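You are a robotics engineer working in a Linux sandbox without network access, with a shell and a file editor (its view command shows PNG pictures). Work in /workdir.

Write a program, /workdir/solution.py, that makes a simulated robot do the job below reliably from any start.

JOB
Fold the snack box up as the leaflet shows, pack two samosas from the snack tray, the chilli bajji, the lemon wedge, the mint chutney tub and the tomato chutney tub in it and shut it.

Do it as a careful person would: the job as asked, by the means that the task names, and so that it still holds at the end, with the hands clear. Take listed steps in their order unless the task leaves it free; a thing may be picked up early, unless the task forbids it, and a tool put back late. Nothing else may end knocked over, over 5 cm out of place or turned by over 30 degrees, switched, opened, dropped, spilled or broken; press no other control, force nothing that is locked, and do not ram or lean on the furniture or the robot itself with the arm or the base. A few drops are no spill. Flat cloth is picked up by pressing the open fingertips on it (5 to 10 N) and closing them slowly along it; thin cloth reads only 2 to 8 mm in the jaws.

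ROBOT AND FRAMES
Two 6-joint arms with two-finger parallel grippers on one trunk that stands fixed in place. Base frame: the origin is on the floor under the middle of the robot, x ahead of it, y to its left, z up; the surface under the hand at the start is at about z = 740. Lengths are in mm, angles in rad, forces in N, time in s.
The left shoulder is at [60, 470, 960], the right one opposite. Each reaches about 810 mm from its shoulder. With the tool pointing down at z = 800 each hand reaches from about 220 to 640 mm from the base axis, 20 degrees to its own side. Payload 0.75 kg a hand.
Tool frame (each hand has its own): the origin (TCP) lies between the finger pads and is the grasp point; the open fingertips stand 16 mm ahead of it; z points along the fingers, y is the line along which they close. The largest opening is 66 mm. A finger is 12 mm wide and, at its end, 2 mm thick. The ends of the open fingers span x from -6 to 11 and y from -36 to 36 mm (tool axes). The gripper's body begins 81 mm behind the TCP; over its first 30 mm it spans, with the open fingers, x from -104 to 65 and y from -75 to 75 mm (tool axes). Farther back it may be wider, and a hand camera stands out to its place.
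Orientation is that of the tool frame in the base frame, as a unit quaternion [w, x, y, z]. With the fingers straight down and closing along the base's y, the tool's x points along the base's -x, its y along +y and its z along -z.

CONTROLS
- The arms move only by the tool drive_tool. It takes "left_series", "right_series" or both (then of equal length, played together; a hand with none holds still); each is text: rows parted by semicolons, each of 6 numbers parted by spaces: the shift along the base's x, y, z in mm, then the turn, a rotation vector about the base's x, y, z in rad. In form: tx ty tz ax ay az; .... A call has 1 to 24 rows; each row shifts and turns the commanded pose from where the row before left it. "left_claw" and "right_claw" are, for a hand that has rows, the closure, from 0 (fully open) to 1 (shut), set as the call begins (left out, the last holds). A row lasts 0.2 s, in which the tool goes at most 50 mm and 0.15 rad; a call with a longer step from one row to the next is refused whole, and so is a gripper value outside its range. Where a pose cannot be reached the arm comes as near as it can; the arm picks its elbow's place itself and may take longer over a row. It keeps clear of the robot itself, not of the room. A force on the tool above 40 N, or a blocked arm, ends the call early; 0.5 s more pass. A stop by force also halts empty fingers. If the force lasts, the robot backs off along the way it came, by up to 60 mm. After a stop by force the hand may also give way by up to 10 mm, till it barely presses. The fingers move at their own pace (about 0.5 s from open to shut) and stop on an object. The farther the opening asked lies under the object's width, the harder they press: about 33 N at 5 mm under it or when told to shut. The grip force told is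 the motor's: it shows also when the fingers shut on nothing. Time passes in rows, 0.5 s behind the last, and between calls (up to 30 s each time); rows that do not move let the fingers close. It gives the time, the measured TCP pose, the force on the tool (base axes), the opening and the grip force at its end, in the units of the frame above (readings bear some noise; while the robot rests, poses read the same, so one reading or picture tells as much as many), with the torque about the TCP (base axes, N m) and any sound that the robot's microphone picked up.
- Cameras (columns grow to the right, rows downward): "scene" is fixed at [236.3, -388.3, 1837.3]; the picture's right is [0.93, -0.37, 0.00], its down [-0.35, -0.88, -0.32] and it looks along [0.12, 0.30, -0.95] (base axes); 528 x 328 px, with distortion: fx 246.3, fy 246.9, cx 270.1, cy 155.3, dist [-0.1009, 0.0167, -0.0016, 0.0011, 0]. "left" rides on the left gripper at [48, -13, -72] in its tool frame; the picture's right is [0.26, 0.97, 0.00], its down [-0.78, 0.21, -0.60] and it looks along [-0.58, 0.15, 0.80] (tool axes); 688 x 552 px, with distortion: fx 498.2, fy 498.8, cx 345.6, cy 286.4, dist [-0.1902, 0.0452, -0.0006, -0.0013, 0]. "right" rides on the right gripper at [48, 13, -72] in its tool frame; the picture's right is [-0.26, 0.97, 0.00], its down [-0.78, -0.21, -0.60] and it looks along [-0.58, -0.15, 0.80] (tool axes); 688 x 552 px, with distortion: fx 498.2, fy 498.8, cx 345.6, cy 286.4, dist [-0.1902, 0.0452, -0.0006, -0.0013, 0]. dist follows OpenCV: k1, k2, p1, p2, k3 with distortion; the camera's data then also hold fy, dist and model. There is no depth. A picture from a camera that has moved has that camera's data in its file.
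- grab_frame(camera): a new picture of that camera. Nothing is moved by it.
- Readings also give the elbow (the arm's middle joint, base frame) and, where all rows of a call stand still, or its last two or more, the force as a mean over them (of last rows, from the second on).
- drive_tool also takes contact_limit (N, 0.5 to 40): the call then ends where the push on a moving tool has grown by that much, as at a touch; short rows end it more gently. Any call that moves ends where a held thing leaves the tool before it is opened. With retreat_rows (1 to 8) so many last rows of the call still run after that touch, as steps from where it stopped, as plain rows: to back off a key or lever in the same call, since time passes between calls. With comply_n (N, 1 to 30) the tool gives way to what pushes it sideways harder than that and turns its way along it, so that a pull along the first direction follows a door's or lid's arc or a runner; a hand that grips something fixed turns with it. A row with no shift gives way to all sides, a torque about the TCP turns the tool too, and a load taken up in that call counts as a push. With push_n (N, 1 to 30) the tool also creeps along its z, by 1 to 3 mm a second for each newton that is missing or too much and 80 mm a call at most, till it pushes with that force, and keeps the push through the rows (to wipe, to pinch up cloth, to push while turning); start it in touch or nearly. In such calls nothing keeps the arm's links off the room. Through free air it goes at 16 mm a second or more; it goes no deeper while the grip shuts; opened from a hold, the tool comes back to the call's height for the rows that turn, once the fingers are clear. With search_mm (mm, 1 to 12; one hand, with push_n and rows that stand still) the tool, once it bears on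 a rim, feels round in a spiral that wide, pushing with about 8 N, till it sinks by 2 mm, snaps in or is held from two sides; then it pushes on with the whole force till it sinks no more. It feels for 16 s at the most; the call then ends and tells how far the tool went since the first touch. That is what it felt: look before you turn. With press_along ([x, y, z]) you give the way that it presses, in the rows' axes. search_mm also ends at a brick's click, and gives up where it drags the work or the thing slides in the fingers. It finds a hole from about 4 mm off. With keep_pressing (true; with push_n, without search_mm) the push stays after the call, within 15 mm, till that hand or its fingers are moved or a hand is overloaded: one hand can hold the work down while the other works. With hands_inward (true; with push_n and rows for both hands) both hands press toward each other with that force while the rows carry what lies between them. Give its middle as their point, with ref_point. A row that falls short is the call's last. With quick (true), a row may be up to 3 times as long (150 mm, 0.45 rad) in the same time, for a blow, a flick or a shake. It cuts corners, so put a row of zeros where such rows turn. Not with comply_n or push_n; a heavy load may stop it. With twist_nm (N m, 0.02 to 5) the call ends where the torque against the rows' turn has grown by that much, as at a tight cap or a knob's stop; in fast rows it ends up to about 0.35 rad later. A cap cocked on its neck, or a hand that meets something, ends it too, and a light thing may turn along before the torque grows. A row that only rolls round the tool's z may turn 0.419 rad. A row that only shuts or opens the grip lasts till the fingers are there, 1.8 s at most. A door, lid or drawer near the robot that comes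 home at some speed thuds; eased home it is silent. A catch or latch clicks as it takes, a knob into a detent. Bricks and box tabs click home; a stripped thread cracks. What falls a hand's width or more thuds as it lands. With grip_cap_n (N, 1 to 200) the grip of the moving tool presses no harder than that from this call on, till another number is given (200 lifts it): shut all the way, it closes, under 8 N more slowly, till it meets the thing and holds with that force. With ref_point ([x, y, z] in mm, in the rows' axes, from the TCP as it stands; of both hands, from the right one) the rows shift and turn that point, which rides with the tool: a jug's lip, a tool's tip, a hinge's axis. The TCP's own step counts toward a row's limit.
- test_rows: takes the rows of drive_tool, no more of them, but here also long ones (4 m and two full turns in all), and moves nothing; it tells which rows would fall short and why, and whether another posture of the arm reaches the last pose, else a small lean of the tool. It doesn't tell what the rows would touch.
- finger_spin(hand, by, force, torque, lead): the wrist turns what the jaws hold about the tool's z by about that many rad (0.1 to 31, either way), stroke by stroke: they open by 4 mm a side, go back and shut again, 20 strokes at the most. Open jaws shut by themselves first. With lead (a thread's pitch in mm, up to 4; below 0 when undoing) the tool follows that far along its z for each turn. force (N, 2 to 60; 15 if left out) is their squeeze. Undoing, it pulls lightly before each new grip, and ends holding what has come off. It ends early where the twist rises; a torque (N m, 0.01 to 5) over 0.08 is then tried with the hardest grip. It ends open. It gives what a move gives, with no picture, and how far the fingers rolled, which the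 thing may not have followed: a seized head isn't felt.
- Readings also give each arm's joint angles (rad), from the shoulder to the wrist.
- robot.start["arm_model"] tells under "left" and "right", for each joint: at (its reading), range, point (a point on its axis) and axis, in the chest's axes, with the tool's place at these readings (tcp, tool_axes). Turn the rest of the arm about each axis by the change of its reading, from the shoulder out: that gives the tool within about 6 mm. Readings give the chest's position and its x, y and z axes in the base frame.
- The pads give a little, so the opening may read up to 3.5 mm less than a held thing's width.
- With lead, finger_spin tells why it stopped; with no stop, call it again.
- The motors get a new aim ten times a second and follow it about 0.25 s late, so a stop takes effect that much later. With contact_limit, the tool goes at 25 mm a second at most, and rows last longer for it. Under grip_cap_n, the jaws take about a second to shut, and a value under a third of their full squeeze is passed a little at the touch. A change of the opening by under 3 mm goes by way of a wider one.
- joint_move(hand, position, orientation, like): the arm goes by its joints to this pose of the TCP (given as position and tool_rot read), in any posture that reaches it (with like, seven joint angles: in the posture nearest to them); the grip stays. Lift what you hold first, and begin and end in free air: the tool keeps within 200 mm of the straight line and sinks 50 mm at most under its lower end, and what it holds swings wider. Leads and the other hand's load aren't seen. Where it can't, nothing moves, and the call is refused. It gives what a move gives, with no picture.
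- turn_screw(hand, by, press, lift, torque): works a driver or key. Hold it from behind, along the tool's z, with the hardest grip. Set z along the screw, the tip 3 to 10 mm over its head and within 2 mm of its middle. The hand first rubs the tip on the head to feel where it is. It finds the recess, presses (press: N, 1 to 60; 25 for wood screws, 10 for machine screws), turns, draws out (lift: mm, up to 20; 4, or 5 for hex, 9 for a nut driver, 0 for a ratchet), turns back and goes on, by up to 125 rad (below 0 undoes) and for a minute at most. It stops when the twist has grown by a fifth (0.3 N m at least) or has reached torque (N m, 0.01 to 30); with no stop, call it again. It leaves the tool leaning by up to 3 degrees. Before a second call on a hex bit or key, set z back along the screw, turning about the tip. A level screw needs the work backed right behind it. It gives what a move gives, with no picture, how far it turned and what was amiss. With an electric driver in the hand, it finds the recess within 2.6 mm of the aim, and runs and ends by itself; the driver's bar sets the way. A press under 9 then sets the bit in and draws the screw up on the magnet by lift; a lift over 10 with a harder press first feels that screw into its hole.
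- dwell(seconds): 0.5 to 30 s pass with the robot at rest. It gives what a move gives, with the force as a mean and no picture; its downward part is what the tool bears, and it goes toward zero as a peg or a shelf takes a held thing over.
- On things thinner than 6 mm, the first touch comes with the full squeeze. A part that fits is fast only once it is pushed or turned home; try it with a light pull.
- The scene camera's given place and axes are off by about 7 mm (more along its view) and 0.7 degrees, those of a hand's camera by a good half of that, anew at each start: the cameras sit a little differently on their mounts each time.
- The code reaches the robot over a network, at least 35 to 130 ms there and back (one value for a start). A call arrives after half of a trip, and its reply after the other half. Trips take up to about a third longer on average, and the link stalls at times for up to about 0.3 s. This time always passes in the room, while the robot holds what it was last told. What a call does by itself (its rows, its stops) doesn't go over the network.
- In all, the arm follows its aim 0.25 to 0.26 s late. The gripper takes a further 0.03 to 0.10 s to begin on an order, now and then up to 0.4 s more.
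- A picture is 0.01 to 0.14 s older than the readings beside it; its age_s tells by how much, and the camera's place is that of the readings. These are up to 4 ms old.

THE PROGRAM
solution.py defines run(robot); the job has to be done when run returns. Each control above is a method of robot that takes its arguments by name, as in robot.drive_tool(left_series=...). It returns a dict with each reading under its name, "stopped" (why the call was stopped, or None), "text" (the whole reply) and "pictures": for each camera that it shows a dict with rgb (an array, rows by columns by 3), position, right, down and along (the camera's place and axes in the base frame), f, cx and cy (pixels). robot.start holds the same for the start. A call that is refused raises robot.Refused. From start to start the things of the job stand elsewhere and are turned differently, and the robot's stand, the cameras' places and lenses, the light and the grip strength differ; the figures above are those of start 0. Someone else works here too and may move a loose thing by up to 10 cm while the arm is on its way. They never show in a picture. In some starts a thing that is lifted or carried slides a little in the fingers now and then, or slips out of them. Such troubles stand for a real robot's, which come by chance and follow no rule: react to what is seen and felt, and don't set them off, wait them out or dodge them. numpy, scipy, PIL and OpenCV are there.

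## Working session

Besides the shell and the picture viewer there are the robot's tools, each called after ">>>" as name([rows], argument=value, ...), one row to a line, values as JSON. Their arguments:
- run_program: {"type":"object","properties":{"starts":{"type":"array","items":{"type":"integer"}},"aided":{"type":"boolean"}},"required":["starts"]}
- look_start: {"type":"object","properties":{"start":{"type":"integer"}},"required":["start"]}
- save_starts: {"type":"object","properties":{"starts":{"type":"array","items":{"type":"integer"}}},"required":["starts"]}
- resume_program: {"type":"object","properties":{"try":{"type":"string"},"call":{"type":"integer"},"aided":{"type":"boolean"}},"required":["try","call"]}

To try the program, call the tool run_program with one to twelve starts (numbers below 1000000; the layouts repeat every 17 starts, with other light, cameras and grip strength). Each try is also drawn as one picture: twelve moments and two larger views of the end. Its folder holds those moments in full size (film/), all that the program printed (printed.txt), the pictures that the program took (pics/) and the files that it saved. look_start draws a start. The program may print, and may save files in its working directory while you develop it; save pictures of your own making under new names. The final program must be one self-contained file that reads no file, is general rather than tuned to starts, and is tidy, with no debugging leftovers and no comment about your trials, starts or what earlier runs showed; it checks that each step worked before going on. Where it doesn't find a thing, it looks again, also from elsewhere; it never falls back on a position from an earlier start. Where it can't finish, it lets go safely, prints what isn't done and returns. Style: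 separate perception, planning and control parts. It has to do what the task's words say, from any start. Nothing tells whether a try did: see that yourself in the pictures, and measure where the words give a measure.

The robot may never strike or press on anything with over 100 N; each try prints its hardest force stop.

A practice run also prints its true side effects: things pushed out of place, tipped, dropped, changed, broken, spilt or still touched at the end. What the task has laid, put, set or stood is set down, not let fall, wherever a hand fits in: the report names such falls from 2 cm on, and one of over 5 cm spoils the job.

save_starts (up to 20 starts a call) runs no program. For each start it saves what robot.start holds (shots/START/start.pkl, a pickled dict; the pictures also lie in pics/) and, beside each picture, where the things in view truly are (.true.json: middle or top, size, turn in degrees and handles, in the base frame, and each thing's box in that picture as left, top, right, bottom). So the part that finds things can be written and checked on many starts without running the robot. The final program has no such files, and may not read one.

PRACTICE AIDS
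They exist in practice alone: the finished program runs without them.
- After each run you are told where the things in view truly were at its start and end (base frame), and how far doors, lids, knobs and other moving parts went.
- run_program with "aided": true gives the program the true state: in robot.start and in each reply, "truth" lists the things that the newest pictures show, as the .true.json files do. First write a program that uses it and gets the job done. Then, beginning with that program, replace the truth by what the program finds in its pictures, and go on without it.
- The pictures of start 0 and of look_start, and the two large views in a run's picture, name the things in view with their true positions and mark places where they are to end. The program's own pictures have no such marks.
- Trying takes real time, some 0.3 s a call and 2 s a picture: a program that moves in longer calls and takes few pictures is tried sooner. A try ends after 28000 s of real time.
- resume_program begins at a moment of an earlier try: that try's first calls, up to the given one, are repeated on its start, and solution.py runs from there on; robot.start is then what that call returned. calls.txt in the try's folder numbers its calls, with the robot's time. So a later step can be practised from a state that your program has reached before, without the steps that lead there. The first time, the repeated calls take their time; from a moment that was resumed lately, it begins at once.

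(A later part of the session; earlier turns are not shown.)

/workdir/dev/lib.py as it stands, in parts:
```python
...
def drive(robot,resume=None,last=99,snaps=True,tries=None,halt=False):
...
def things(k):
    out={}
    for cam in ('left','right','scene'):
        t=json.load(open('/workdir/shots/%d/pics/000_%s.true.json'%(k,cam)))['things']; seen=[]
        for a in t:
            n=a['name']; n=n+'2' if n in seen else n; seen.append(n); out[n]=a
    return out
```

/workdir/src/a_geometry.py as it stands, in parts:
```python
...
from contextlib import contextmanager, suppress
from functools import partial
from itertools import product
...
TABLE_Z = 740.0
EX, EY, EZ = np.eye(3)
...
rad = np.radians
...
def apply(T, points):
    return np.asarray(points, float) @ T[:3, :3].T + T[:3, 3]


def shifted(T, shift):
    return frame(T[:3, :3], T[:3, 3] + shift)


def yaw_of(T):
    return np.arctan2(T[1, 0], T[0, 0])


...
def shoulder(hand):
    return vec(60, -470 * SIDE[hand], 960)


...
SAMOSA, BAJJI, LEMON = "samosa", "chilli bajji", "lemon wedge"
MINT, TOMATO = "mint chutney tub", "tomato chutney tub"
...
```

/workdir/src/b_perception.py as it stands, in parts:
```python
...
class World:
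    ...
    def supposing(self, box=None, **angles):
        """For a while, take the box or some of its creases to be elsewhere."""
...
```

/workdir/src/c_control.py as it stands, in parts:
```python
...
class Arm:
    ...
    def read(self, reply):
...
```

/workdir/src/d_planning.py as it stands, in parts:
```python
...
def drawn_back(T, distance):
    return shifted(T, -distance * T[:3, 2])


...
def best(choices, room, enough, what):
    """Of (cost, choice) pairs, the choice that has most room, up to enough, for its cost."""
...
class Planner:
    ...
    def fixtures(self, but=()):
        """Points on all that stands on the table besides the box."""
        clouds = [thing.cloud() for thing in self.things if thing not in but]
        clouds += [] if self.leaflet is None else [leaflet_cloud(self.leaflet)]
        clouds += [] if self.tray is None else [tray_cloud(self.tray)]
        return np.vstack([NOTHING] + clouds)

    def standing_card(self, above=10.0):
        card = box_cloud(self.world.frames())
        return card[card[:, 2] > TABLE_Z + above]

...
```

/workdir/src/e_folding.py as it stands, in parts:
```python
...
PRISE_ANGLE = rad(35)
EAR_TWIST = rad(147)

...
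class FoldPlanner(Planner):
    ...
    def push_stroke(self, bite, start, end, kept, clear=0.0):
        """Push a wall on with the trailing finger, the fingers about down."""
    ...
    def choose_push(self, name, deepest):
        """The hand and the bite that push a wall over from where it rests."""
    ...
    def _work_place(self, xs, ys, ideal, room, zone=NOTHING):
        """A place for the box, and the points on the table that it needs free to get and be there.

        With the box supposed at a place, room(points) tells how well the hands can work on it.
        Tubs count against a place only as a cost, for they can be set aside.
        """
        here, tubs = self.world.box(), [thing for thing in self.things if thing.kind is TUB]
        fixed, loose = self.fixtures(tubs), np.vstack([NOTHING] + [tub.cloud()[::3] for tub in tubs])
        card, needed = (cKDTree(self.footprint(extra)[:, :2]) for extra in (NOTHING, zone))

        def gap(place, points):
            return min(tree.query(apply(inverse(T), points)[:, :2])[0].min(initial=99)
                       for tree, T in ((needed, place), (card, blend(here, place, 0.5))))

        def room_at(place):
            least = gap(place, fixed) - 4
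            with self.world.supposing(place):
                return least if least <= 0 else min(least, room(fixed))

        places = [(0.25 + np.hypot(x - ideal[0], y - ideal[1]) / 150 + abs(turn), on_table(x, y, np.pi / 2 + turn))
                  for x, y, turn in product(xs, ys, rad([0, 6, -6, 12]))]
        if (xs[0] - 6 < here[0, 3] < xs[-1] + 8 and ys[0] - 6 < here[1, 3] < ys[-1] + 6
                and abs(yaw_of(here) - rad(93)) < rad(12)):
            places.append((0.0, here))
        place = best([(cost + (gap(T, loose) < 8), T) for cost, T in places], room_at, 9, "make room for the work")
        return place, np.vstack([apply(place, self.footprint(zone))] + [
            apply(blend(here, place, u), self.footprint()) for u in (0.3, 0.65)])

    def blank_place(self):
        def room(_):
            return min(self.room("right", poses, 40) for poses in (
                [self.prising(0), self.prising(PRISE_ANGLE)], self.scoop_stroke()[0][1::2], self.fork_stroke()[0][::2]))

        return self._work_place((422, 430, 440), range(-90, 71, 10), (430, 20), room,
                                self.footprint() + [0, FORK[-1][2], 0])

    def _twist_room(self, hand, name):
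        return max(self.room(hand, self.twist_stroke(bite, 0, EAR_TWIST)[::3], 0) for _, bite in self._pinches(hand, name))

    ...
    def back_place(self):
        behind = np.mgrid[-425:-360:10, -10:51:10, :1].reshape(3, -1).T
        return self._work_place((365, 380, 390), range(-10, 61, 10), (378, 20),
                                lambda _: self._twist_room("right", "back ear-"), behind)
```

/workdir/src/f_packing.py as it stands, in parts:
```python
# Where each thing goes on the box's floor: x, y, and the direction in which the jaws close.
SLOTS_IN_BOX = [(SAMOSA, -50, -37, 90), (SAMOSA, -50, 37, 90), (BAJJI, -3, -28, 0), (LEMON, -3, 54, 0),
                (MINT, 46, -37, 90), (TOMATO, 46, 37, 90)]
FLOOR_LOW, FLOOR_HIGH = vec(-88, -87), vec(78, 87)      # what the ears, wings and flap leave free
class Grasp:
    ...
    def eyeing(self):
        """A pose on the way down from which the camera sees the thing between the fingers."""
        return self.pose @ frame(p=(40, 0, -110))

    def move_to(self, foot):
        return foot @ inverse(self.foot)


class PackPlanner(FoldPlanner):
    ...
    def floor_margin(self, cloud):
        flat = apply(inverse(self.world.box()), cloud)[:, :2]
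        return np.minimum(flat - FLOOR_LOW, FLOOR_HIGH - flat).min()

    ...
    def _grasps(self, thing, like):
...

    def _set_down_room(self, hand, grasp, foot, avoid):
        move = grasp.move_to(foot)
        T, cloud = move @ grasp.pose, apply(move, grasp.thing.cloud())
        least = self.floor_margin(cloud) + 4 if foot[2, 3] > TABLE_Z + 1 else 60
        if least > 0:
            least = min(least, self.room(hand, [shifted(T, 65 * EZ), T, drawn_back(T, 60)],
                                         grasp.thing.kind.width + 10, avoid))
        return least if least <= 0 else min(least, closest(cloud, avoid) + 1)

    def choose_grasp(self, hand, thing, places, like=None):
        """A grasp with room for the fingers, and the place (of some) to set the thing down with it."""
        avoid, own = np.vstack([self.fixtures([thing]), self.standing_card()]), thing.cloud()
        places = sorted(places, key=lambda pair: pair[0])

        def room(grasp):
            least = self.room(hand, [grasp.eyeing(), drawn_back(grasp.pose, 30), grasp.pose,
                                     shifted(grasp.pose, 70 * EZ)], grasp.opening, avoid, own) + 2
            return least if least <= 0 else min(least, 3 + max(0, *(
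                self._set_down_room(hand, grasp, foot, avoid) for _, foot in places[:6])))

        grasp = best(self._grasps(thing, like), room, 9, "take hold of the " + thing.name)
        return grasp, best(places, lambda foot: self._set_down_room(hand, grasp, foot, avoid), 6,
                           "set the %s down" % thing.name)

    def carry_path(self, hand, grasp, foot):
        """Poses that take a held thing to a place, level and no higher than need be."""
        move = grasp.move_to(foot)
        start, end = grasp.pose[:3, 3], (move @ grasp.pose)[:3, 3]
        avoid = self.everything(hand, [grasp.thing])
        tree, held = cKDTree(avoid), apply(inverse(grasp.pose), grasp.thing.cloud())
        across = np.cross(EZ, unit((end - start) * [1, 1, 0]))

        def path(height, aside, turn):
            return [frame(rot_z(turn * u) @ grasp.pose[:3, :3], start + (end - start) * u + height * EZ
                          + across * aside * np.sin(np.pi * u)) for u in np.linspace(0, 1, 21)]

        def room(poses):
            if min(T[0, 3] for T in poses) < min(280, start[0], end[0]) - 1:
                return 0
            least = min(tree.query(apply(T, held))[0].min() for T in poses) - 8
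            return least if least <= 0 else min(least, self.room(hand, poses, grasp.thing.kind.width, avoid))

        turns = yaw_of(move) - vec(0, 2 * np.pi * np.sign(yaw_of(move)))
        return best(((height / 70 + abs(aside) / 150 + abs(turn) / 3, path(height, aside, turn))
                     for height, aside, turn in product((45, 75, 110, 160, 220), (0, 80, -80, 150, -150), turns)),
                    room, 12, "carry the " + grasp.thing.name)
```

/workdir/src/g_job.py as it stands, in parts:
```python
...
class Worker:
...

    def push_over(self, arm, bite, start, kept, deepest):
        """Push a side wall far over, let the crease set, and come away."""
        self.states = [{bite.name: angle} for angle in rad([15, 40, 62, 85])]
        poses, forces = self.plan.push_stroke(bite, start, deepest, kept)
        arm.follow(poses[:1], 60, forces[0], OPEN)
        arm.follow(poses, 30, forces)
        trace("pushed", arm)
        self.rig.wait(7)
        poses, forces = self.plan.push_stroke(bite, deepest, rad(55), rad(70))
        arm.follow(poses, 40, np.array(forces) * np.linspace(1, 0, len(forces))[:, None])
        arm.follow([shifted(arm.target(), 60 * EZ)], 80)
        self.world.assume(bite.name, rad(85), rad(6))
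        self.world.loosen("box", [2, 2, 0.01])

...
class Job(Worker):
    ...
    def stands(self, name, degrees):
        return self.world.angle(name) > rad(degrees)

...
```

```bash
cd /workdir; sed -n 380,730p src/g_job.py; cat dev/dry.py dev/dd.sh dev/last.sh
```

```text
        self.look_for_missing()
        food = [thing for thing in plan.things if thing.kind is not TUB]
        middle = np.mean([thing.place() for thing in food], 0)
        plan.tray = find_tray(self.world, [self.look_over(middle + shift, 340) for shift in (-40 * EY, 40 * EY)], food)
        trace("tray", plan.tray[:2, 3], np.degrees(yaw_of(plan.tray)), plan.leaflet[:2, 3])
        self.park(self.left, self.right)

    # ---- the sides -------------------------------------------------------------------

    def first_side(self):
        """With nothing to grip on the flat blank, crease its far side by lifting the near edge,
        so that this edge stays off the table; then scoop it up and bend the near wall in the jaws."""
        plan, world, s = self.plan, self.world, self.plan.near()
        near, far, bite = side_wall(s), side_wall(-s), plan.fork()
        if self.stands(near, 12):
            return
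        self.make_room(plan.blank_place, self.drag_blank)
        holder, arm = (self.left, self.right)[::s]
        self.states = [{near: rad(a), far: rad(b)} for a, b in ((0, 0), (0, 15), (35, 15))]
        raised = box_cloud(plan.tilted(rad(36)))
        way = [plan.prising(PRISE_ANGLE)] + plan.scoop_stroke()[0][-1:]
        self.hold(holder, [(plan.prise_place() + ahead, -114 * s) for ahead in (15, 28)],
                  np.vstack([raised[raised[:, 2] > TABLE_Z + 14], hands_cloud(way, OPEN)]), -24 * EZ)
        self.travel(arm, shifted(plan.prising(0, 9), 25 * EZ), OPEN)
        self.look(arm)
        arm.follow([shifted(plan.prising(0, 7), 8 * EZ), plan.prising(0, 5)], 25, [np.zeros(3), -1.5 * EZ])
        self.rig.play(arm.along([plan.prising(0, -1)], 20, plan.box_way(0, -9 * s, -2)),
                      holder.along([holder.target()], push=plan.box_way(0, 3 * s, -24)))
        poses, forces = plan.prise_stroke(0, PRISE_ANGLE)
        arm.follow(poses, 30, forces)
        trace("prised", arm)
        self.rig.wait(2)
        poses, forces = plan.prise_stroke(PRISE_ANGLE, rad(5))
        arm.follow(poses, 60, np.array(forces) * np.linspace(1, 0.6, len(forces))[:, None])
        self.rig.play(arm.along([plan.prising(rad(5), 12)], 30), holder.along([holder.target()], push=-24 * EZ))
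        poses, forces = plan.scoop_stroke()
        arm.follow([shifted(poses[0], 12 * EZ)], 60)
        arm.learn()
        trace("edge", arm, "snap")
        arm.follow(poses[:2], 30, forces[:2])
        arm.follow(poses[2:], 60, forces[2:])
        for opening in (OPEN, 40, bite.opening - 1):
            poses, forces = plan.fork_stroke(max(opening, bite.opening))
            arm.follow(poses[:1], 50, forces[0], opening)
        trace("forked", arm, "snap")
        self.let_go(holder, distance=50)
        self.park(holder)
        arm.follow(poses[1:], 60, forces[1:])
        trace("bent", arm)
        world.put_box(plan.after_fork(), [4, 4, 0.03])
        world.assume(far, rad(15), rad(2))
        self.inspect(holder, vec(30, 0, 0), [{near: rad(69)}, {near: 0}])
        self.require(near, 50)
        way = plan.push_stroke(bite, rad(70), rad(145), 0)[0][::3]
        self.hold(holder, [(60, -30 * s), (75, -50 * s)], hands_cloud(way, OPEN))
        self.push_over(arm, bite, rad(70), rad(35), rad(143))
        self.let_go(holder)
        self.park(holder)
        for ear in ("front ear", "back ear"):
            world.assume(ear + near[-1], rad(-3), rad(3))
        self.inspect(arm, vec(0, 40 * s, 10), self.states)
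        self.park(arm)

    def sides(self):
        plan = self.plan
        for name in ("side+", "side-"):
            angle = self.world.angle(name)
            if self.stands(name, 76):
                continue
            deepest = rad(146 if self.stands(name, 60) else 138)
            hand, bite = plan.choose_push(name, deepest)
            arm, holder = self.arms[hand], self.arms[OTHER[hand]]
            away = -np.sign(bite.along * PANELS[name].axis[0])
            way = plan.push_stroke(bite, angle, deepest, angle)[0][::3]
            self.hold(holder, [(away * 30, 0), (away * 45, 0), (away * 65, 0)], hands_cloud(way, OPEN))
            self.inspect(arm, PANELS[name].pivot * [1, 0.7, 1])
            angle = self.world.angle(name)
            outside = plan.push_stroke(bite, angle, deepest, angle, 7)[0][0]
            self.travel(arm, shifted(outside, 35 * EZ), OPEN)
            arm.follow([outside], 50)
            self.push_over(arm, bite, angle, angle, deepest)
            self.let_go(holder)
            self.park(holder)
            self.inspect(arm, PANELS[name].pivot * [1, 0.5, 1], self.states)
            self.park(arm)
            self.require(name, 76)

    # ---- ears ------------------------------------------------------------------------

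    def ears(self, end, arm, holder, spots, height):
        names, deepest = [end + " ear+", end + " ear-"], EAR_TWIST
        point = PANELS[end].pivot * 1.1 + 20 * EZ
        for name in names:
            if not self.stands(name, 68):
                bite = self.plan.choose_twist(arm.hand, name, deepest)
                way = hands_cloud(self.plan.twist_stroke(bite, 0, deepest), 24)
                self.hold(holder, spots, way, -16 * EZ, height)
                self.inspect(arm, point)
                self.twist(arm, bite, deepest, 7)
                self.let_go(holder)
                self.park(holder, arm)
        self.inspect(arm, point)
        self.park(arm)
        for name in names:
            self.require(name, 68)

    def front_ears(self):
        self.make_room(self.plan.front_ears_place, self.slide_box)
        self.ears("front", self.left, self.right, [(-40, 0), (-65, 0), (-60, 45), (-60, -45)], CARD)

    def back_ears(self):
        self.make_room(self.plan.back_place, self.slide_box)
        self.ears("back", self.right, self.left, [(91, 0), (91, 40), (91, -40)], WALL + CARD)

    # ---- the double front wall -------------------------------------------------------

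    def front_wall(self):
        plan, arm, helper = self.plan, self.left, self.right
        if self.stands("top", 30):
            return
        self.make_room(plan.front_wall_place, self.slide_box)
        bite = plan.choose_edge("left", "inner", ROLL)
        way = plan.edge_stroke(bite, ROLL)[0]
        self.inspect(arm, vec(130, 0, 0))
        self.park(arm)
        self.states = [in_degrees(front=a, top=b, inner=1) for a, b in ((0, 0), (20, 0), (52, 10), (52, 48))]
        self.get_under(arm, bite, ROLL, helper, plan.wall_pinch("right", (20, 0, -20), 20, hands_cloud(way[:1], OPEN)), 20)
        self.let_go(helper, 26, 45)
        self.hold(helper, [(-60, 0), (-75, 0)], hands_cloud(way[::2], OPEN), plan.box_way(4, 0, -25))
        self.lift_by_edge(arm, bite, ROLL, UNROLL, 5)
        arm.follow([shifted(arm.target(), 40 * EZ)], 80)
        self.world.loosen("box", [2, 2, 0.01])
        self.let_go(helper)
        self.park(helper)
        self.inspect(arm, vec(110, 0, 20), self.states)
        self.park(arm)
        self.require("top", 30)

    def hold_for_front(self, flip, force):
        way = [self.plan.astride(flip, *row[:4]) for row in TURN_DOWN] + [
            self.plan.on_front_wall(f, 50) for f in (1, -1)]
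        self.hold(self.right, [(-60, 0), (-75, 0)], hands_cloud(way, 52), force)
        self.inspect(self.left, vec(90, 0, 20), height=200)

    def front_flip(self):
        return self.plan.either_way_round(
            "left", lambda flip: [self.plan.astride(flip, *row[:4]) for row in TURN_DOWN], "reach the front wall")

    def inner_wall(self):
        plan, arm = self.plan, self.left
        if self.stands("inner", 70):
            return
        flip = self.front_flip()
        self.hold_for_front(flip, -22 * EZ)
        self.states = [in_degrees(front=a, top=b, inner=c) for a, b, c in ((52, 52, 3), (55, 55, 30), (90, 70, 109))]
        for offset in (0, -3, 3, -5):
            self.travel(arm, plan.astride(flip, 135, 110, 52), 52)
            for x, z, opening, tilt, along, down in TURN_DOWN:
                x += offset * (x < 70)
                arm.follow([plan.astride(flip, x, z, opening, tilt)], 40, plan.box_way(along, 0, down), opening)
                trace("turn", arm)
                if z == 78:
                    arm.learn()
            arm.follow([arm.target()], claw=0)
            trace("doubled", arm)
            doubled = 8.5 < arm.opening < 15
            self.rig.wait(3)
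            arm.grip(30 if doubled else 52)
            arm.follow([shifted(arm.target(), 75 * EZ)], 80)
            self.inspect(arm, vec(90, 0, 20), self.states[2:] if doubled else self.states[:2], 200)
            if doubled:
                break
        self.let_go(self.right)
        self.park(self.right, arm)
        self.require("inner", 70)

    def tabs(self):
        plan, arm, clicks = self.plan, self.left, self.rig.clicks
        flip = self.front_flip()
        across = plan.either_way_round("left", lambda f: [plan.on_front_wall(f, 50)], "press on the front wall")
        self.hold_for_front(flip, plan.box_way(-2, 0, -25))
        for force in (17, 20, 23):
            self.travel(arm, plan.astride(flip, 76, 70, 36), 36)
            arm.follow([plan.astride(flip, 77, 15, 36)], 60)
            self.rig.play(arm.along([plan.astride(flip, 87, 15, 36)], 15, plan.box_way(force, 0, -0.4 * force)),
                          self.right.along([self.right.target()], push=plan.box_way(-0.4 * force, 0, -25)))
            self.rig.wait(3)
            trace("outward", arm, "snap")
            self.rig.play(arm.along([plan.astride(flip, 79, 15, 36)], 30),
                          self.right.along([self.right.target()], push=-18 * EZ))
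            arm.follow([plan.astride(flip, 78, 70, 36)], 60)
            if self.rig.clicks == clicks:
                self.travel(arm, plan.on_front_wall(across, 66), 0)
                arm.settle(plan.on_front_wall(across, 66))
                arm.follow([plan.on_front_wall(across, 50)] * 2, 30, [-3 * EZ, -(force + 9) * EZ])
                self.rig.wait(5)
                trace("latch", arm, "snap")
                self.let_go(arm)
            if self.rig.clicks > clicks:
                break
        self.let_go(self.right)
        self.park(self.right, arm)
        if self.rig.clicks == clicks:
            raise Trouble("the tabs have not clicked home")
        for name in ("front", "top", "inner", "side+", "side-", "front ear+", "front ear-"):
            self.world.assume(name, rad(89.5), rad(0.7))
        self.states = [{}]

    # ---- the back and the lid --------------------------------------------------------

    def back_wall(self):
        plan, arm, helper = self.plan, self.right, self.left
        if self.stands("back", 25):
            return
        self.inspect(arm, vec(-290, 0, 0))
        self.park(arm)
        bite = plan.choose_edge("right", "flap", RAISE)
        avoid = np.vstack([hands_cloud(plan.edge_stroke(bite, RAISE)[0], OPEN), plan.lid_cloud(93, 13)])
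        pinch = plan.wall_pinch("left", (-25, -40, -10), 20, avoid)
        self.states = [in_degrees(back=a, lid=1) for a in (0, 20, 39)]
        self.get_under(arm, bite, RAISE, helper, pinch, 35)
        helper.follow([pinch], 50, -15 * EZ)
        self.lift_by_edge(arm, bite, RAISE, LOWER, 7)
        arm.follow([shifted(arm.target(), plan.box_way(-25, 0, 45))], 80)
        self.let_go(helper, 26, 45)
        self.park(helper)
        self.world.loosen("box", [3, 3, 0.015])
        self.inspect(arm, vec(-200, 0, 70), self.states, 260)
        self.park(arm)
        self.require("back", 25)

    def wings_and_flap(self):
        plan, arm, helper = self.plan, self.right, self.left
        folds = [("wing+", 153, 7, 72), ("wing-", 153, 7, 72), ("flap", 98, 2, 35)]
        pinch = plan.wall_pinch("left", (-25, -10, -40, 10), 20, plan.lid_cloud(60, 10))
        self.take_wall(helper, pinch)
        helper.follow([pinch], 50, -15 * EZ)
        for name, deepest, seconds, enough in folds:
            if not self.stands(name, enough):
                self.world.loosen("back", rad(2))
                self.world.loosen("lid", rad(1))
                self.inspect(arm, apply(inverse(self.world.box()) @ self.world.frames()["lid"], [-260, 0, 0]), height=220)
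                self.twist(arm, plan.choose_twist("right", name, rad(deepest)), rad(deepest), seconds)
        self.let_go(helper, 26, 45)
        self.park(helper)
        self.world.loosen("box", [2, 2, 0.01])
        self.world.loosen("back", rad(2))
        self.inspect(arm, vec(-220, 0, 90), height=260)
        self.park(arm)
        for name, _, _, enough in folds:
            self.require(name, enough)

    def pack(self, index):
        name, *slot = SLOTS_IN_BOX[index]
        due = [row[0] for row in SLOTS_IN_BOX[:index + 1]].count(name)
        self.look_for_missing(self.lost_at)
        loose = [t for t in self.plan.things if t.name == name and not self.plan.in_box(t)]
        if NUMBER[name] - len(loose) < due:
            self.move_thing(min(loose, key=lambda t: t.place()[0]), list(self.plan.slots(*slot)))

    def shut(self):
        plan, world, arm, helper = self.plan, self.world, self.right, self.left
        self.park(arm, helper)
        self.inspect(helper, vec(-40, 0, 30), height=280)
        self.park(helper)
        self.states = [in_degrees(back=a, lid=b) for a, b in ((39, 1), (55, 15), (65, 40), (90, 80), (90, 90))]
        flip = plan.either_way_round("right", lambda f: plan.swing_stroke(f, SWING + SWING_ON)[0], "swing the lid")
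        way = plan.either_way_round("left", lambda f: [plan.before_flap(f, *row[:2]) for row in TUCK], "tuck the flap in")
        poses, forces = plan.swing_stroke(flip, SWING)
        avoid = np.vstack([hands_cloud(poses, OPEN)] + [plan.lid_cloud(91, lid) for lid in (20, 30, 42)])
        pinch = plan.wall_pinch("left", (40, 30, 50), 26, avoid)
        self.take_wall(helper, pinch)
        helper.follow([pinch], push=-14 * EZ)
        self.travel(arm, plan.behind_lid(flip, *SWING[0][:4], 25), OPEN)
        arm.follow(poses, 70, forces)
        trace("swung", arm, "snap")
        self.let_go(helper, 22, 60)
        poses, forces = plan.swing_stroke(flip, SWING_ON)
        arm.follow(poses, 70, forces)
        nested = plan.behind_lid(flip, 90, 66, 44, 40, opening=NEST)
        arm.follow([nested], 20, -4 * EZ, NEST)
        trace("nested", arm, "snap")
        world.assume("back", rad(90), rad(2))
        world.assume("lid", rad(66), rad(3))
        self.travel(helper, plan.before_flap(way, *TUCK[0][:2], 25), 0)
        trace("tuck", helper, "snap")
        for lid, flap, force in TUCK:
            self.rig.play(helper.along([plan.before_flap(way, lid, flap)], 40, plan.box_way(-force, 0, -0.3 * force)),
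                          arm.along([nested], push=plan.box_way(force, 0, -2)))
            trace("tuck", helper, "snap")
        arm.follow([plan.behind_lid(flip, 90, 82, 44, 32, opening=NEST)], push=plan.box_way(5, 0, -4))
        self.rig.play(helper.along([drawn_back(helper.target(), 40)], 40), arm.along([arm.target()], push=-4 * EZ))
        helper.follow([plan.on_lid(way, 100, 100), plan.on_lid(way, 70, 85)], 80)
        helper.follow([plan.on_lid(way, 70, 51)], 40, -5 * EZ)
        self.rig.wait(15)
        trace("pressed", helper, "snap")
        self.let_go(arm)
        self.let_go(helper)
        for name in ("back", "lid", "flap", "wing+", "wing-"):
            world.assume(name, rad(89), rad(2))
        self.park(arm)
        self.inspect(helper, vec(40, 0, 45), self.states)
        self.park(helper)
        self.require("lid", 85)

    # ---- mishaps ---------------------------------------------------------------------

    def stand_clear(self):
        """Ease off, let go of the card and take both hands away."""
        for arm in self.arms.values():
            with suppress(Trouble, self.robot.Refused):
                if arm.target()[2, 3] < TABLE_Z + 230:
                    self.let_go(arm, min(OPEN, arm.opening + 20) if arm.opening > 0.6 else None, 55)
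        for arm in self.arms.values():
            with suppress(Trouble, self.robot.Refused):
                self.park(arm)

    def attempt(self, step):
        """Do a step, looking again after each mishap; gives what went wrong if it stays undone."""
        trouble = None
        for _ in range(TRIES):
            try:
                if trouble is not None and step != self.calibrate:
                    self.find_box_again()
                step()
                self.states = [{}]
                return None
            except (Trouble, self.robot.Refused) as error:
                trouble = error
                trace("TROUBLE", str(error))
                self.stand_clear()
        return trouble


def run(robot):
    job = Job(robot)
    steps = job.steps()
    for index, (_, step) in enumerate(steps):
        trouble = job.attempt(step)
        if trouble is not None:
            print("Not done: %s. Stopped because %s." % ("; ".join(w for w, _ in steps[index:]), trouble))
            return
    job.stand_clear()
    print("The box is folded, packed and shut.")
exec(open('/workdir/dev/lib.py').read())
import inspect
LEAF={0:(680,25,15),1:(650,115,-3),2:(630,-135,6),3:(620,-40,3),4:(660,-30,9),5:(635,-130,0),6:(610,110,3),7:(640,-100,-9),9:(650,-125,9),10:(640,-145,-15),14:(625,-220,-12),16:(615,-115,0)}
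verbose='-v' in sys.argv; out=[]
def callers():
    f=sys._getframe(2); r=[]
    while f: r.append(f); f=f.f_back
    return r
def trace(tag,*a):
    if tag=='best':
        r,c=float(a[1].split()[1]),float(a[1].split()[3])
        if verbose or r<6 or c>1: out.append('%s(%.0f,%.1f)'%(a[0][:22],r,c))
    if tag=='bring': out.append('BRING %s %.0f'%a)
    if tag=='TROUBLE': out.append('TROUBLE '+a[0])
def play(rig,*moves,**o):
    fr=callers(); names=[f.f_code.co_name for f in fr]; ln=[f.f_lineno for f in fr if f.f_code.co_name not in ('follow','grip')][:2]
    for m in moves:
        a=m.arm; Q=m.states[:,:6]
        if m.claw is not None:
            a.opening=m.claw
            if m.claw==0 and 'travel' not in names: a.opening=10.8 if 'inner_wall' in names else [f.f_locals['thing'].kind.width for f in fr if f.f_code.co_name=='move_thing'][0] if 'move_thing' in names else 1.8
        lim=np.minimum(Q-Q_LOW,Q_HIGH-Q).min(0); Ts=[a.world.tool(a.hand,q) for q in Q[::3]]; body=min(body_clearance(forward(a.hand,q),a.opening) for q in Q[::2]); low=min(apply(T,hand_corners(a.opening))[:,2].min() for T in Ts)-740
        oa=job.plan.other_arm(a.hand); near=min(np.min(hand_distances(T,a.opening,oa)) for T in Ts); fx=job.plan.fixtures(); fix=min(np.min(hand_distances(T,a.opening,fx)) for T in Ts) if 'move_thing' not in names else 99
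        bad=[t for t,c in (('LIMIT%d:%.2f'%(lim.argmin(),lim.min()),lim.min()<-0.02),('BODY%.0f'%body,body<3),('TABLE%.0f'%low,low<-2.5),('ARM%.0f'%near,near<4),('FIX%.0f'%fix,fix<4)) if c]
        if bad: out.append('!%s%s %s'%(a.hand[0],ln,' '.join(bad)))
        a.goal=a.q=Q[-1]; a.push=m.states[-1,6:]
def wait(rig,s): rig.clicks+=any(f.f_code.co_name=='tabs' for f in callers()) and s==5
class Fine:
    def fails(s): return False
def look(job,arm,states=({},)):
    for n,a in max(states,key=lambda s:sum(s.values())).items(): job.world.assume(n,a,.01)
    return Fine()
Rig.play=play; Rig.wait=wait; Arm.learn=lambda s:None; Arm.look=lambda s:None; Worker.look=look; Worker.note_things=lambda s,v,w=0:list(s.plan.things); World.see_box=lambda *a:None
class Dry: Refused=KeyError
ks=[int(a) for a in sys.argv[1].split(',')] if sys.argv[1]!='all' else range(17); last=int(sys.argv[2]) if len(sys.argv)>2 and sys.argv[2].isdigit() else 99
for k in ks:
    r=Dry(); r.start=pickle.load(open('/workdir/shots/%d/start.pkl'%k,'rb')); job=Job(r); t=things(k); pl=job.plan; b=t['snack box']; t0=time.time()
    job.world.put_box(on_table(*b['centre'][:2],rad(b['yaw']-90)),[1,1,.01]); x,y,a=LEAF.get(k,(630,0,0)); pl.leaflet=on_table(x,y,rad(a))
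    for n,a in t.items():
        n=n.rstrip('2')
        if n in KINDS: pl.things.append(Thing(n,frame(rot_z(rad(a['yaw'])),(*a['centre'][:2],a['foot_top_z'][0]))@frame(p=(0,-7*(n==SAMOSA),0))))
    pl.tray=on_table(*t['snack tray']['centre'][:2],rad(t['snack tray']['yaw']+90)) if 'snack tray' in t else on_table(*np.mean([h.place()[:2] for h in pl.things if h.kind is not TUB],0),rad(t[BAJJI]['yaw']))
    for h,a in job.arms.items(): a.goal=a.q=job.world.readings_for(h,frame(leaning(0.0),(300,-400*SIDE[h],1060)))
    line=''
    for i,(what,step) in list(enumerate(job.steps()))[2:last+1]:
        out.clear()
        try: step(); job.states=[{}]
        except Trouble as e: out.append('TROUBLE %s %s'%(e,[f.lineno for f in traceback.extract_tb(e.__traceback__) if 'g_job' in f.filename])); line+=' <%d> '%i+'; '.join(out); break
        if out: line+=' <%d> '%i+'; '.join(dict.fromkeys(out))
    print(k,'%.0fs'%(time.time()-t0),line,flush=True)
cd /workdir; export OMP_NUM_THREADS=1 OPENBLAS_NUM_THREADS=1; (python3 dev/dry.py ${2:-0,1,2,4,5,6,7,8} $1 > /tmp/d1 2>&1 &  python3 dev/dry.py ${3:-9,10,11,12,13,14,15,16} $1 > /tmp/d2 2>&1; wait); cat /tmp/d1 /tmp/d2 | cut -c1-900
#!/bin/bash
# show the newest run's log
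d=$(ls -d /workdir/runs/* | tail -1); echo $d; cut -c1-${2:-220} $d/dbg.txt | tail -${1:-60}; tail -5 $d/printed.txt
```

```bash
cd /workdir; cat > solution.py <<'E'
exec(open('/workdir/dev/lib.py').read())
def run(robot): drive(robot, last=10, halt=True)
E
python3 - <<'E'
exec(open('/workdir/dev/lib.py').read())
for k in range(17):
    t=things(k); s=''
    for n,a in t.items():
        if n.rstrip('2') in KINDS:
            c=np.array(a['centre'][:2]); h='left' if c[1]>0 else 'right'; d=c-shoulder(h)[:2]
            s+=' %s(%.0f,%.0f|%.0f,%+.0f)'%(n[:3],*c,np.linalg.norm(d),(a['yaw']-np.degrees(np.arctan2(d[1],d[0]))+90)%180-90) if KINDS[n.rstrip('2')] is not TUB else ' %s(%.0f,%.0f)'%(n[:3],*c)
    print(k,s)
E
```

```text
0  sam(375,326|346,-9) sam(430,365|385,+42) chi(450,465|390,+57) lem(500,437|441,+70) min(421,-384) tom(470,-486)
1  sam(437,501|378,-7) sam(504,510|446,-67) chi(371,423|315,+37) lem(340,472|280,+38) min(467,-361) tom(414,-472)
2  sam(589,349|543,-60) sam(558,410|502,+54) chi(684,313|643,-29) lem(648,268|622,-14) min(380,-489) tom(504,-466)
3  sam(325,375|282,-79) sam(324,443|265,+27) chi(395,302|375,-42) lem(343,276|343,-25) min(241,-328) tom(362,-452)
4  sam(682,363|631,-5) sam(749,357|698,-66) chi(601,301|567,+32) lem(581,356|533,+37) min(533,-470) tom(537,-384)
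5  sam(574,366|524,-82) sam(581,299|548,+45) chi(497,433|439,-58) lem(546,463|486,-52) min(377,-496) tom(276,-292)
6  sam(391,365|347,-22) sam(333,399|282,-85) chi(490,386|438,+1) lem(485,329|448,+18) min(263,-388) tom(377,-389)
7  sam(406,247|412,+5) sam(456,292|434,+56) chi(467,393|414,+73) lem(519,370|470,+84) min(627,-444) tom(336,-577)
8  sam(569,425|511,-83) sam(505,446|446,-25) chi(412,405|358,+12) lem(405,462|345,+13) min(642,-427) tom(315,-388)
9  sam(375,367|331,+70) sam(406,426|349,-1) chi(400,268|395,-67) lem(342,271|345,-53) min(549,-372) tom(376,-478)
10  sam(577,458|517,+35) sam(594,393|540,-78) chi(678,337|632,-44) lem(634,300|599,-30) min(360,-512) tom(368,-385)
11  sam(528,332|488,+61) sam(499,393|446,-65) chi(405,432|347,-39) lem(442,476|382,-36) min(418,-469) tom(658,-376)
12  sam(465,308|436,-83) sam(520,270|502,-22) chi(621,283|591,+3) lem(611,227|602,+19) min(535,-433) tom(483,-553)
13  sam(488,349|445,-1) sam(555,342|511,-63) chi(405,290|389,+41) lem(387,345|350,+44) min(566,-440) tom(422,-486)
14  sam(583,335|540,-5) sam(650,324|608,-65) chi(498,280|477,+34) lem(483,336|444,+39) min(395,-500) tom(587,-502)
15  sam(492,417|435,-11) sam(559,407|503,-71) chi(408,360|365,+30) lem(392,415|337,+31) min(353,-388) tom(548,-442)
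16  sam(508,491|448,+27) sam(519,424|461,-84) chi(598,361|549,-49) lem(551,329|511,-35) min(327,-348) tom(338,-503)
```

>>> run_program(starts=[8], aided=true)

```text
start 8: the program ran to its end; ended at 260 s after 115 calls; force stops 0; side effects: none; picture: runs/042_start8/film.png
truly, at the start (base frame, mm): snack box middle [422.0, 31.0, 741.0], turned 177.0 degrees; samosa middle [569.0, 425.0, 762.0], turned 92.0 degrees; snack box inside top [422.0, 29.0, 743.0], turned 177.0 degrees; samosa middle [505.0, 446.0, 762.0], turned 152.0 degrees; chilli bajji middle [412.0, 405.0, 756.0], turned -178.0 degrees; lemon wedge middle [405.0, 462.0, 755.0], turned -168.0 degrees; mint chutney tub middle [642.0, -427.0, 755.0], turned 151.0 degrees; tomato chutney tub middle [315.0, -388.0, 755.0], turned 179.0 degrees; snack box right back ear middle [295.0, -83.0, 741.0], turned to 0.0 degrees (shut 90.0, open 0.0); snack box back wall middle [415.0, -90.0, 741.0], turned to -0.0 degrees (shut 90.0, open 0.0); snack box right lid wing middle [298.0, -203.0, 741.0], turned to 0.0 degrees (shut 90.0, open 0.0); snack box lid middle [409.0, -205.0, 741.0], turned to 0.0 degrees (shut 90.0, open 0.0); snack box right side middle [301.0, 37.0, 741.0], turned to 0.0 degrees (shut 90.0, open 0.0); snack box left back ear middle [536.0, -96.0, 741.0], turned to 0.0 degrees (shut 90.0, open 0.0); snack box left lid wing middle [520.0, -214.0, 741.0], turned to 0.0 degrees (shut 90.0, open 0.0); snack box left side middle [542.0, 24.0, 741.0], turned to 0.0 degrees (shut 90.0, open 0.0)
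truly, at the end (base frame, mm): snack box middle [401.0, 16.0, 741.0], turned 179.0 degrees; samosa middle [569.0, 425.0, 762.0], turned 92.0 degrees; snack box inside top [401.0, 15.0, 743.0], turned 179.0 degrees; chilli bajji middle [412.0, 405.0, 756.0], turned -178.0 degrees; mint chutney tub middle [642.0, -427.0, 755.0], turned 151.0 degrees; tomato chutney tub middle [315.0, -388.0, 755.0], turned 179.0 degrees; snack box lid flap middle [398.0, -331.0, 742.0], turned to 0.1 degrees (shut 90.0, open 0.0); snack tray middle [476.0, 436.0, 746.0], turned 92.0 degrees; snack box right lid wing middle [288.0, -222.0, 742.0], turned to 0.1 degrees (shut 90.0, open 0.0); snack box lid middle [399.0, -220.0, 742.0], turned to -0.0 degrees (shut 90.0, open 0.0); snack box inner wall middle [403.0, 192.0, 742.0], turned to -0.0 degrees (shut 90.0, open 0.0); snack box right front ear middle [301.0, 140.0, 765.0], turned to -1.0 degrees (shut 90.0, open 0.0); snack box wall top middle [402.0, 165.0, 742.0], turned to -0.0 degrees (shut 90.0, open 0.0); snack box left lid wing middle [510.0, -224.0, 742.0], turned to 1.3 degrees (shut 90.0, open 0.0); snack box front wall middle [402.0, 137.0, 742.0], turned to 0.0 degrees (shut 90.0, open 0.0); snack box right back ear middle [299.0, -103.0, 765.0], turned to -1.1 degrees (shut 90.0, open 0.0)
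truly, parts that move: snack box right back ear turns from 90 (shut) to 0 (open) degrees: 0 at the start, -3.1 to 0.1 on the way, -1.1 at the end; snack box back wall turns from 90 (shut) to 0 (open) degrees: -0 at the start, -0 to 10.9 on the way, 0 at the end; snack box right lid wing turns from 90 (shut) to 0 (open) degrees: 0 at the start, 0 to 0.1 on the way, 0.1 at the end; snack box lid turns from 90 (shut) to 0 (open) degrees: 0 at the start, 0 to 1 on the way, -0 at the end; snack box right side turns from 90 (shut) to 0 (open) degrees: 0 at the start, 0 to 136 on the way, 79.7 at the end; snack box left back ear turns from 90 (shut) to 0 (open) degrees: 0 at the start, 0 to 0.5 on the way, -0 at the end; snack box left lid wing turns from 90 (shut) to 0 (open) degrees: 0 at the start, 0 to 1.4 on the way, 1.3 at the end; snack box left side turns from 90 (shut) to 0 (open) degrees: 0 at the start, 0 to 132.3 on the way, 77.4 at the end
```

```bash
cd /workdir; dev/last.sh 130 200
```

```text
/workdir/runs/042_start8
[0] ==== STEP 0 find the blank wall 0 cpu 0
[4] blank 0.8985705
[6] look l 107/107 at 408 39 86 err 0.0 0.0 0.0  | 
[7] look r 120/124 at 409 39 87 err 0.0 0.0 0.0  | 
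[9] look l 56/56 at 409 38 87 err 0.0 0.0 -0.0  | 
[10] look r 43/46 at 409 38 87 err 0.0 0.0 0.0  | 
[12] look l 145/154 at 409 37 87 err 0.0 -0.0 0.0  | 
[13] look r 93/94 at 408 36 87 err 0.0 0.0 0.0  | 
[15] look l 89/89 at 408 36 87 err 0.0 0.0 0.0  | 
[16] look r 73/76 at 409 36 87 err 0.0 0.0 0.0  | 
[17] ==== STEP 1 find the things to pack wall 31 cpu 2
[18] things l sam 494 451 m0.5, lem 392 461 m0.5, chi 396 404 m0.7, sam 562 425 m1.1
[19] things r min 635 -422 m0.7
[20] best look at the work room 15 cost 0.00
[22] things l sam 494 452 m0.4, lem 392 461 m0.5, sam 562 425 m0.9, chi 396 405 m0.9
[23] best look at the work room 15 cost 0.00
[25] things r min 635 -423 m0.8
[26] best look at the work room 15 cost 0.00
[28] things l sam 562 425 m0.5
[29] best look at the work room 15 cost 0.00
[31] things r min 635 -422 m0.7
[32] best look at the work room 15 cost 0.00
[34] things l lem 390 461 m0.5, sam 493 452 m0.6, sam 560 425 m0.8, chi 393 405 m1.2
[35] best look at the work room 15 cost 0.00
[37] things r min 636 -423 m0.9, tom 308 -385 m0.9
[38] best look at the work room 15 cost 0.00
[40] things l sam 494 452 m0.5, lem 392 461 m0.5, chi 395 405 m0.8, sam 562 426 m0.9
[40] best look at the work room 15 cost 0.00
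[42] things l sam 494 451 m0.4, lem 392 460 m0.5, chi 396 404 m1.0, sam 562 424 m1.0
[42] tray [462.2 439. ] 3.0000000000000004 [620. -15.]
[43] ==== STEP 2 fold the near side up wall 79 cpu 4
[43] best make room for the work room 9 cost 0.25
[43] bring [430.  20.] 90.0
[43] best hold the box down room 20 cost 0.12
[45] hold l [50.  2.  5.] lag [-0.2 -1.7 -0.9] ex [-1. -1. -8.] w 0.0 sq 25
[45] best hold the box down room 20 cost 0.13
[47] hold r [-250.    1.    3.] lag [ 0.1 -1.3  0.8] ex [-1.  0. -4.] w 0.0 sq 26
[48] dragged l [ 35. -21.   5.] lag [-0.5  1.5 -1. ] ex [-1. -1. -6.] w 0.0 sq 25
[50] dragged r [-268.  -36.    3.] lag [3.2 1.9 0.6] ex [ 1. -2. -5.] w 0.0 sq 26
[53] best look at the work room 15 cost 0.00
[55] look l 177/189 at 430 22 89 err -0.2 -0.2 -0.5  | 
[56] best look at the work room 15 cost 0.00
[58] look r 142/148 at 431 21 89 err -0.9 -0.8 -0.3  | 
[59] best make room for the work room 9 cost 0.00
[59] best hold the box down room 8 cost 0.32
[61] hold l [  27. -113.    4.] lag [-0.2 -1.  -0.6] ex [ -1.  -1. -25.] w 0.2 sq 26
[63] look r 64/65 at 430 21 89 err -2.4 -1.4 -0.3  | 
[66] prised r [ -1.  71. 125.] lag [ 0.1 -0.1  2.6] ex [-3. -6.  2.] w 65.9 sq 1
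[70] edge r [-44. 121.  26.] lag [-0.9 -0.5 -0.4] ex [-0. -0. -0.] w 65.9 sq 0
[71] snap | Lside=5 tilt 5
[76] forked r [-45.  90.  83.] lag [-0.1 -0.4  0.5] ex [ 2. -1. -0.] w 12.3 sq 0
[77] snap | Lside=25 Rside=3 f=3 b=6 tilt 25
[81] bent r [-47. 149.  11.] lag [ 1.7  5.8 -1.6] ex [ 1.  1. -4.] w 12.4 sq 6
[81] best look at the work room 15 cost 0.00
[83] look l 68/68 at 385 19 88 err -0.7 1.0 0.1 side+=67 side-=15 | Rside=69 b=0 f=1
[83] best hold the box down room 20 cost 0.16
[85] hold l [ 61. -29.   4.] lag [-1.1 -0.8  0.3] ex [ -0.  -0. -20.] w 0.2 sq 24
[87] pushed r [-46.  38.  27.] lag [ 0.6 -1.7 -1.1] ex [ 2. -3. -5.] w 65.9 sq 0
[93] best look at the work room 15 cost 0.00
[95] look r 94/97 at 388 19 89 err -1.6 0.6 0.1 side+=78 | Rside=80 Lside=16
[96] ==== STEP 3 fold both sides up wall 277 cpu 7
[96] best push a side up room 16 cost 0.31
[96] best hold the box down room 20 cost 0.15
[98] hold r [-30.   2.   3.] lag [-0.5 -1.5  1.2] ex [ -1.  -0. -19.] w 0.0 sq 26
[98] best look at the work room 15 cost 0.26
[100] look l 82/89 at 388 19 89 err -2.3 0.3 0.2  | 
[105] pushed l [ 45. -41.  34.] lag [ 0.1  2.5 -5.2] ex [-3.  1. -7.] w 66.0 sq 0
[111] best look at the work room 15 cost 0.00
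[114] look l 136/139 at 388 19 90 err -1.6 -0.0 0.3 side-=75 | Lside=77
[115] CRASH Traceback (most recent call last):
  File "<string>", line 85, in drive
  File "/workdir/src/g_job.py", line 465, in sides
    self.require(name, 76)
    ~~~~~~~~~~~~^^^^^^^^^^
  File "/workdir/src/g_job.py", line 341, in require
    raise Trouble("the %s stands at only %.0f degrees" % (name, np.degrees(self.world.angle(name))))
<run_path>.Trouble: the side- stands at only 75 degrees
```

```bash
cd /workdir; python3 - <<'E'
import re
p='src/f_packing.py'; s=open(p).read()
a=s.index('    def _set_down_room'); b=s.index('    def carry_path')
s=s[:a]+'''    def choose_grasp(self, hand, thing, places, like=None):
        """A grasp with room for the fingers, and the place (of some) to set the thing down with it."""
        avoid, own = np.vstack([self.fixtures([thing]), self.standing_card()]), thing.cloud()
        tree, grasps = cKDTree(avoid), list(self._grasps(thing, like))

        def room_for_thing(grasp, foot):
            cloud = apply(grasp.move_to(foot), own)
            least = self.floor_margin(cloud) + 4 if foot[2, 3] > TABLE_Z + 1 else 60
            return least if least <= 0 else min(least, tree.query(cloud)[0].min())

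        @cache
        def room_to_take(grasp):
            return 3 + self.room(hand, [grasp.eyeing(), drawn_back(grasp.pose, 30), grasp.pose,
                                        shifted(grasp.pose, 70 * EZ)], grasp.opening, avoid, own)

        def room(choice):
            grasp, (foot, least) = choice
            if room_to_take(grasp) <= 0:
                return 0
            T = grasp.move_to(foot) @ grasp.pose
            return min(least, room_to_take(grasp), 1 + self.room(
                hand, [T, shifted(T, 65 * EZ), drawn_back(T, 60)], thing.kind.width + 10, avoid))

        free = [(cost, (foot, room_for_thing(grasps[0][1], foot))) for cost, foot in places]
        free = sorted((one for one in free if one[1][1] > 2), key=lambda one: one[0])[:120]
        grasp, (foot, _) = best(((a + b, (grasp, place)) for a, grasp in grasps for b, place in free), room, 7,
                                "move the " + thing.name)
        return grasp, foot

'''+s[b:]
s=s.replace('''SLOTS_IN_BOX = [(SAMOSA, -50, -37, 90), (SAMOSA, -50, 37, 90), (BAJJI, -3, -28, 0), (LEMON, -3, 54, 0),
                (MINT, 46, -37, 90), (TOMATO, 46, 37, 90)]''','''SLOTS_IN_BOX = [(SAMOSA, 45, -34, 90), (SAMOSA, 45, 34, 90), (BAJJI, -5, -32, 0), (LEMON, -5, 50, 0),
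                (MINT, -56, -35, 90), (TOMATO, -56, 35, 90)]''')
open(p,'w').write(s)
p='src/a_geometry.py'; s=open(p).read(); s=s.replace('from functools import partial','from functools import cache, partial'); open(p,'w').write(s)
p='src/e_folding.py'; s=open(p).read()
s=s.replace('''        return self._work_place((365, 380, 390), range(-10, 61, 10), (378, 20),
                                lambda _: self._twist_room("right", "back ear-"), behind)''','''
        def room(_):
            ear = self._twist_room("right", "back ear-")
            with self.world.supposing(back=rad(39), lid=rad(2)):
                return min(ear, self._twist_room("right", "wing-") - 5)

        return self._work_place((365, 380, 390), range(-10, 51, 10), (378, 20), room, behind)''')
s=s.replace("rad([0, 6, -6, 12]))]","rad([0, 6, -6]))]").replace("abs(yaw_of(here) - rad(93)) < rad(12)","abs(yaw_of(here) - rad(90)) < rad(9)")
open(p,'w').write(s)
p='src/g_job.py'; s=open(p).read()
s=s.replace("rad(35), rad(143))","rad(35), SIDE_PUSH)").replace('''            deepest = rad(146 if self.stands(name, 60) else 138)
''','').replace("plan.choose_push(name, deepest)","plan.choose_push(name, SIDE_PUSH)").replace("plan.push_stroke(bite, angle, deepest, angle","plan.push_stroke(bite, angle, SIDE_PUSH, angle").replace("self.push_over(arm, bite, angle, angle, deepest)","self.push_over(arm, bite, angle, angle)").replace("rad(35), SIDE_PUSH)","rad(35))").replace("def push_over(self, arm, bite, start, kept, deepest):","def push_over(self, arm, bite, start, kept):").replace("self.plan.push_stroke(bite, start, deepest, kept)","self.plan.push_stroke(bite, start, SIDE_PUSH, kept)").replace("self.plan.push_stroke(bite, deepest, rad(55), rad(70))","self.plan.push_stroke(bite, SIDE_PUSH, rad(55), rad(70))").replace("rad(70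), rad(145), 0)","rad(70), SIDE_PUSH, 0)").replace("(name, 76)","(name, 75)")
open(p,'w').write(s)
p='src/e_folding.py'; s=open(p).read(); s=s.replace("EAR_TWIST = rad(147)","SIDE_PUSH = rad(150)\nEAR_TWIST = rad(147)"); open(p,'w').write(s)
E
time dev/dd.sh 17
```

```text
Still running in the background as job /tmp/bash_jobs.1000/a3b6508dd47e (pid 2717).
```

```bash
cat /tmp/d1 /tmp/d2 | cut -c1-900
```

```text
0 118s  <2> move the mint chutney (7,1.2); carry the mint chutney(12,1.2); BRING [430.  30.] 90 <5> BRING [365.  20.] 90 <11> move the samosa(7,1.1); carry the samosa(12,1.9) <12> move the samosa(7,1.1); carry the samosa(12,1.2) <13> move the chilli bajji(7,1.3); carry the chilli bajji(12,1.3) <14> carry the lemon wedge(12,1.2) <15> move the mint chutney (6,2.5); carry the mint chutney(12,3.9) <16> move the tomato chutne(3,2.6); carry the tomato chutn(12,3.9)
1 165s  <2> BRING [430.  40.] 90 <11> move the samosa(7,1.1); carry the samosa(12,2.1) <12> move the samosa(7,1.1); carry the samosa(12,2.8) <13> move the chilli bajji(6,1.3); carry the chilli bajji(12,1.4) <14> carry the lemon wedge(12,1.4) <15> move the mint chutney (7,2.5); carry the mint chutney(12,3.9) <16> move the tomato chutne(3,1.2); move the tomato chutne(3,1.2); TROUBLE found no way to carry the tomato chutney tub [637, 227]
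2 192s  <2> BRING [430.  20.] 90 <11> move the samosa(7,1.1); carry the samosa(12,1.3) <12> move the samosa(7,1.1); carry the samosa(12,1.5) <13> move the chilli bajji(7,1.6); carry the chilli bajji(12,1.3) <14> carry the lemon wedge(12,1.8) <15> move the mint chutney (7,2.5); carry the mint chutney(12,4.5) <16> move the tomato chutne(3,2.6); carry the tomato chutn(12,4.0)
4 114s  <2> BRING [430.  20.] 90 <11> move the samosa(7,1.2); carry the samosa(12,1.2) <12> move the samosa(5,3.3); carry the samosa(12,1.2) <13> move the chilli bajji(7,1.4); carry the chilli bajji(12,2.5) <14> carry the lemon wedge(12,1.4) <15> move the mint chutney (7,2.5); carry the mint chutney(12,5.0) <16> move the tomato chutne(3,1.2); carry the tomato chutn(12,3.5)
9 119s  <2> BRING [430. -20.] 90 <5> BRING [365. -50.] 90 <8> BRING [380.  20.] 90 <11> move the samosa(7,1.1); carry the samosa(12,1.8) <12> move the samosa(7,1.1); carry the samosa(7,1.1) <13> move the chilli bajji(6,1.4); carry the chilli bajji(12,1.1) <14> carry the lemon wedge(12,1.1) <15> move the mint chutney (7,2.5); carry the mint chutney(12,4.0) <16> move the tomato chutne(3,1.2); move the tomato chutne(3,1.2); TROUBLE found no way to carry the tomato chutney tub [637, 227]
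10 161s  <8> BRING [365.  20.] 84 <11> move the samosa(7,1.1); carry the samosa(12,1.3) <12> move the samosa(7,1.1); carry the samosa(12,1.5) <13> move the chilli bajji(7,1.6); carry the chilli bajji(12,1.3) <14> carry the lemon wedge(12,1.8) <15> move the mint chutney (7,2.5); carry the mint chutney(12,3.5) <16> move the tomato chutne(3,2.6); carry the tomato chutn(12,3.5)
11 121s  <2> BRING [430.  20.] 90 <11> move the samosa(7,1.1); carry the samosa(12,1.7) <12> move the samosa(7,1.1); carry the samosa(12,2.4) <13> move the chilli bajji(6,1.4); carry the chilli bajji(12,2.4) <14> carry the lemon wedge(12,2.4) <15> move the mint chutney (7,2.5); carry the mint chutney(12,3.9) <16> move the tomato chutne(3,1.2); move the tomato chutne(3,1.2); TROUBLE found no way to carry the tomato chutney tub [637, 227]
12 171s  <2> BRING [422.   0.] 90 <11> move the samosa(7,1.1); carry the samosa(12,1.5) <12> move the samosa(7,1.1); carry the samosa(12,1.3) <13> move the chilli bajji(7,1.4); carry the chilli bajji(12,1.5) <14> carry the lemon wedge(12,2.7) <15> move the mint chutney (7,2.5); carry the mint chutney(12,4.5) <16> move the tomato chutne(2,1.7); move the tomato chutne(2,1.7); TROUBLE found no way to carry the tomato chutney tub [637, 227]
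```

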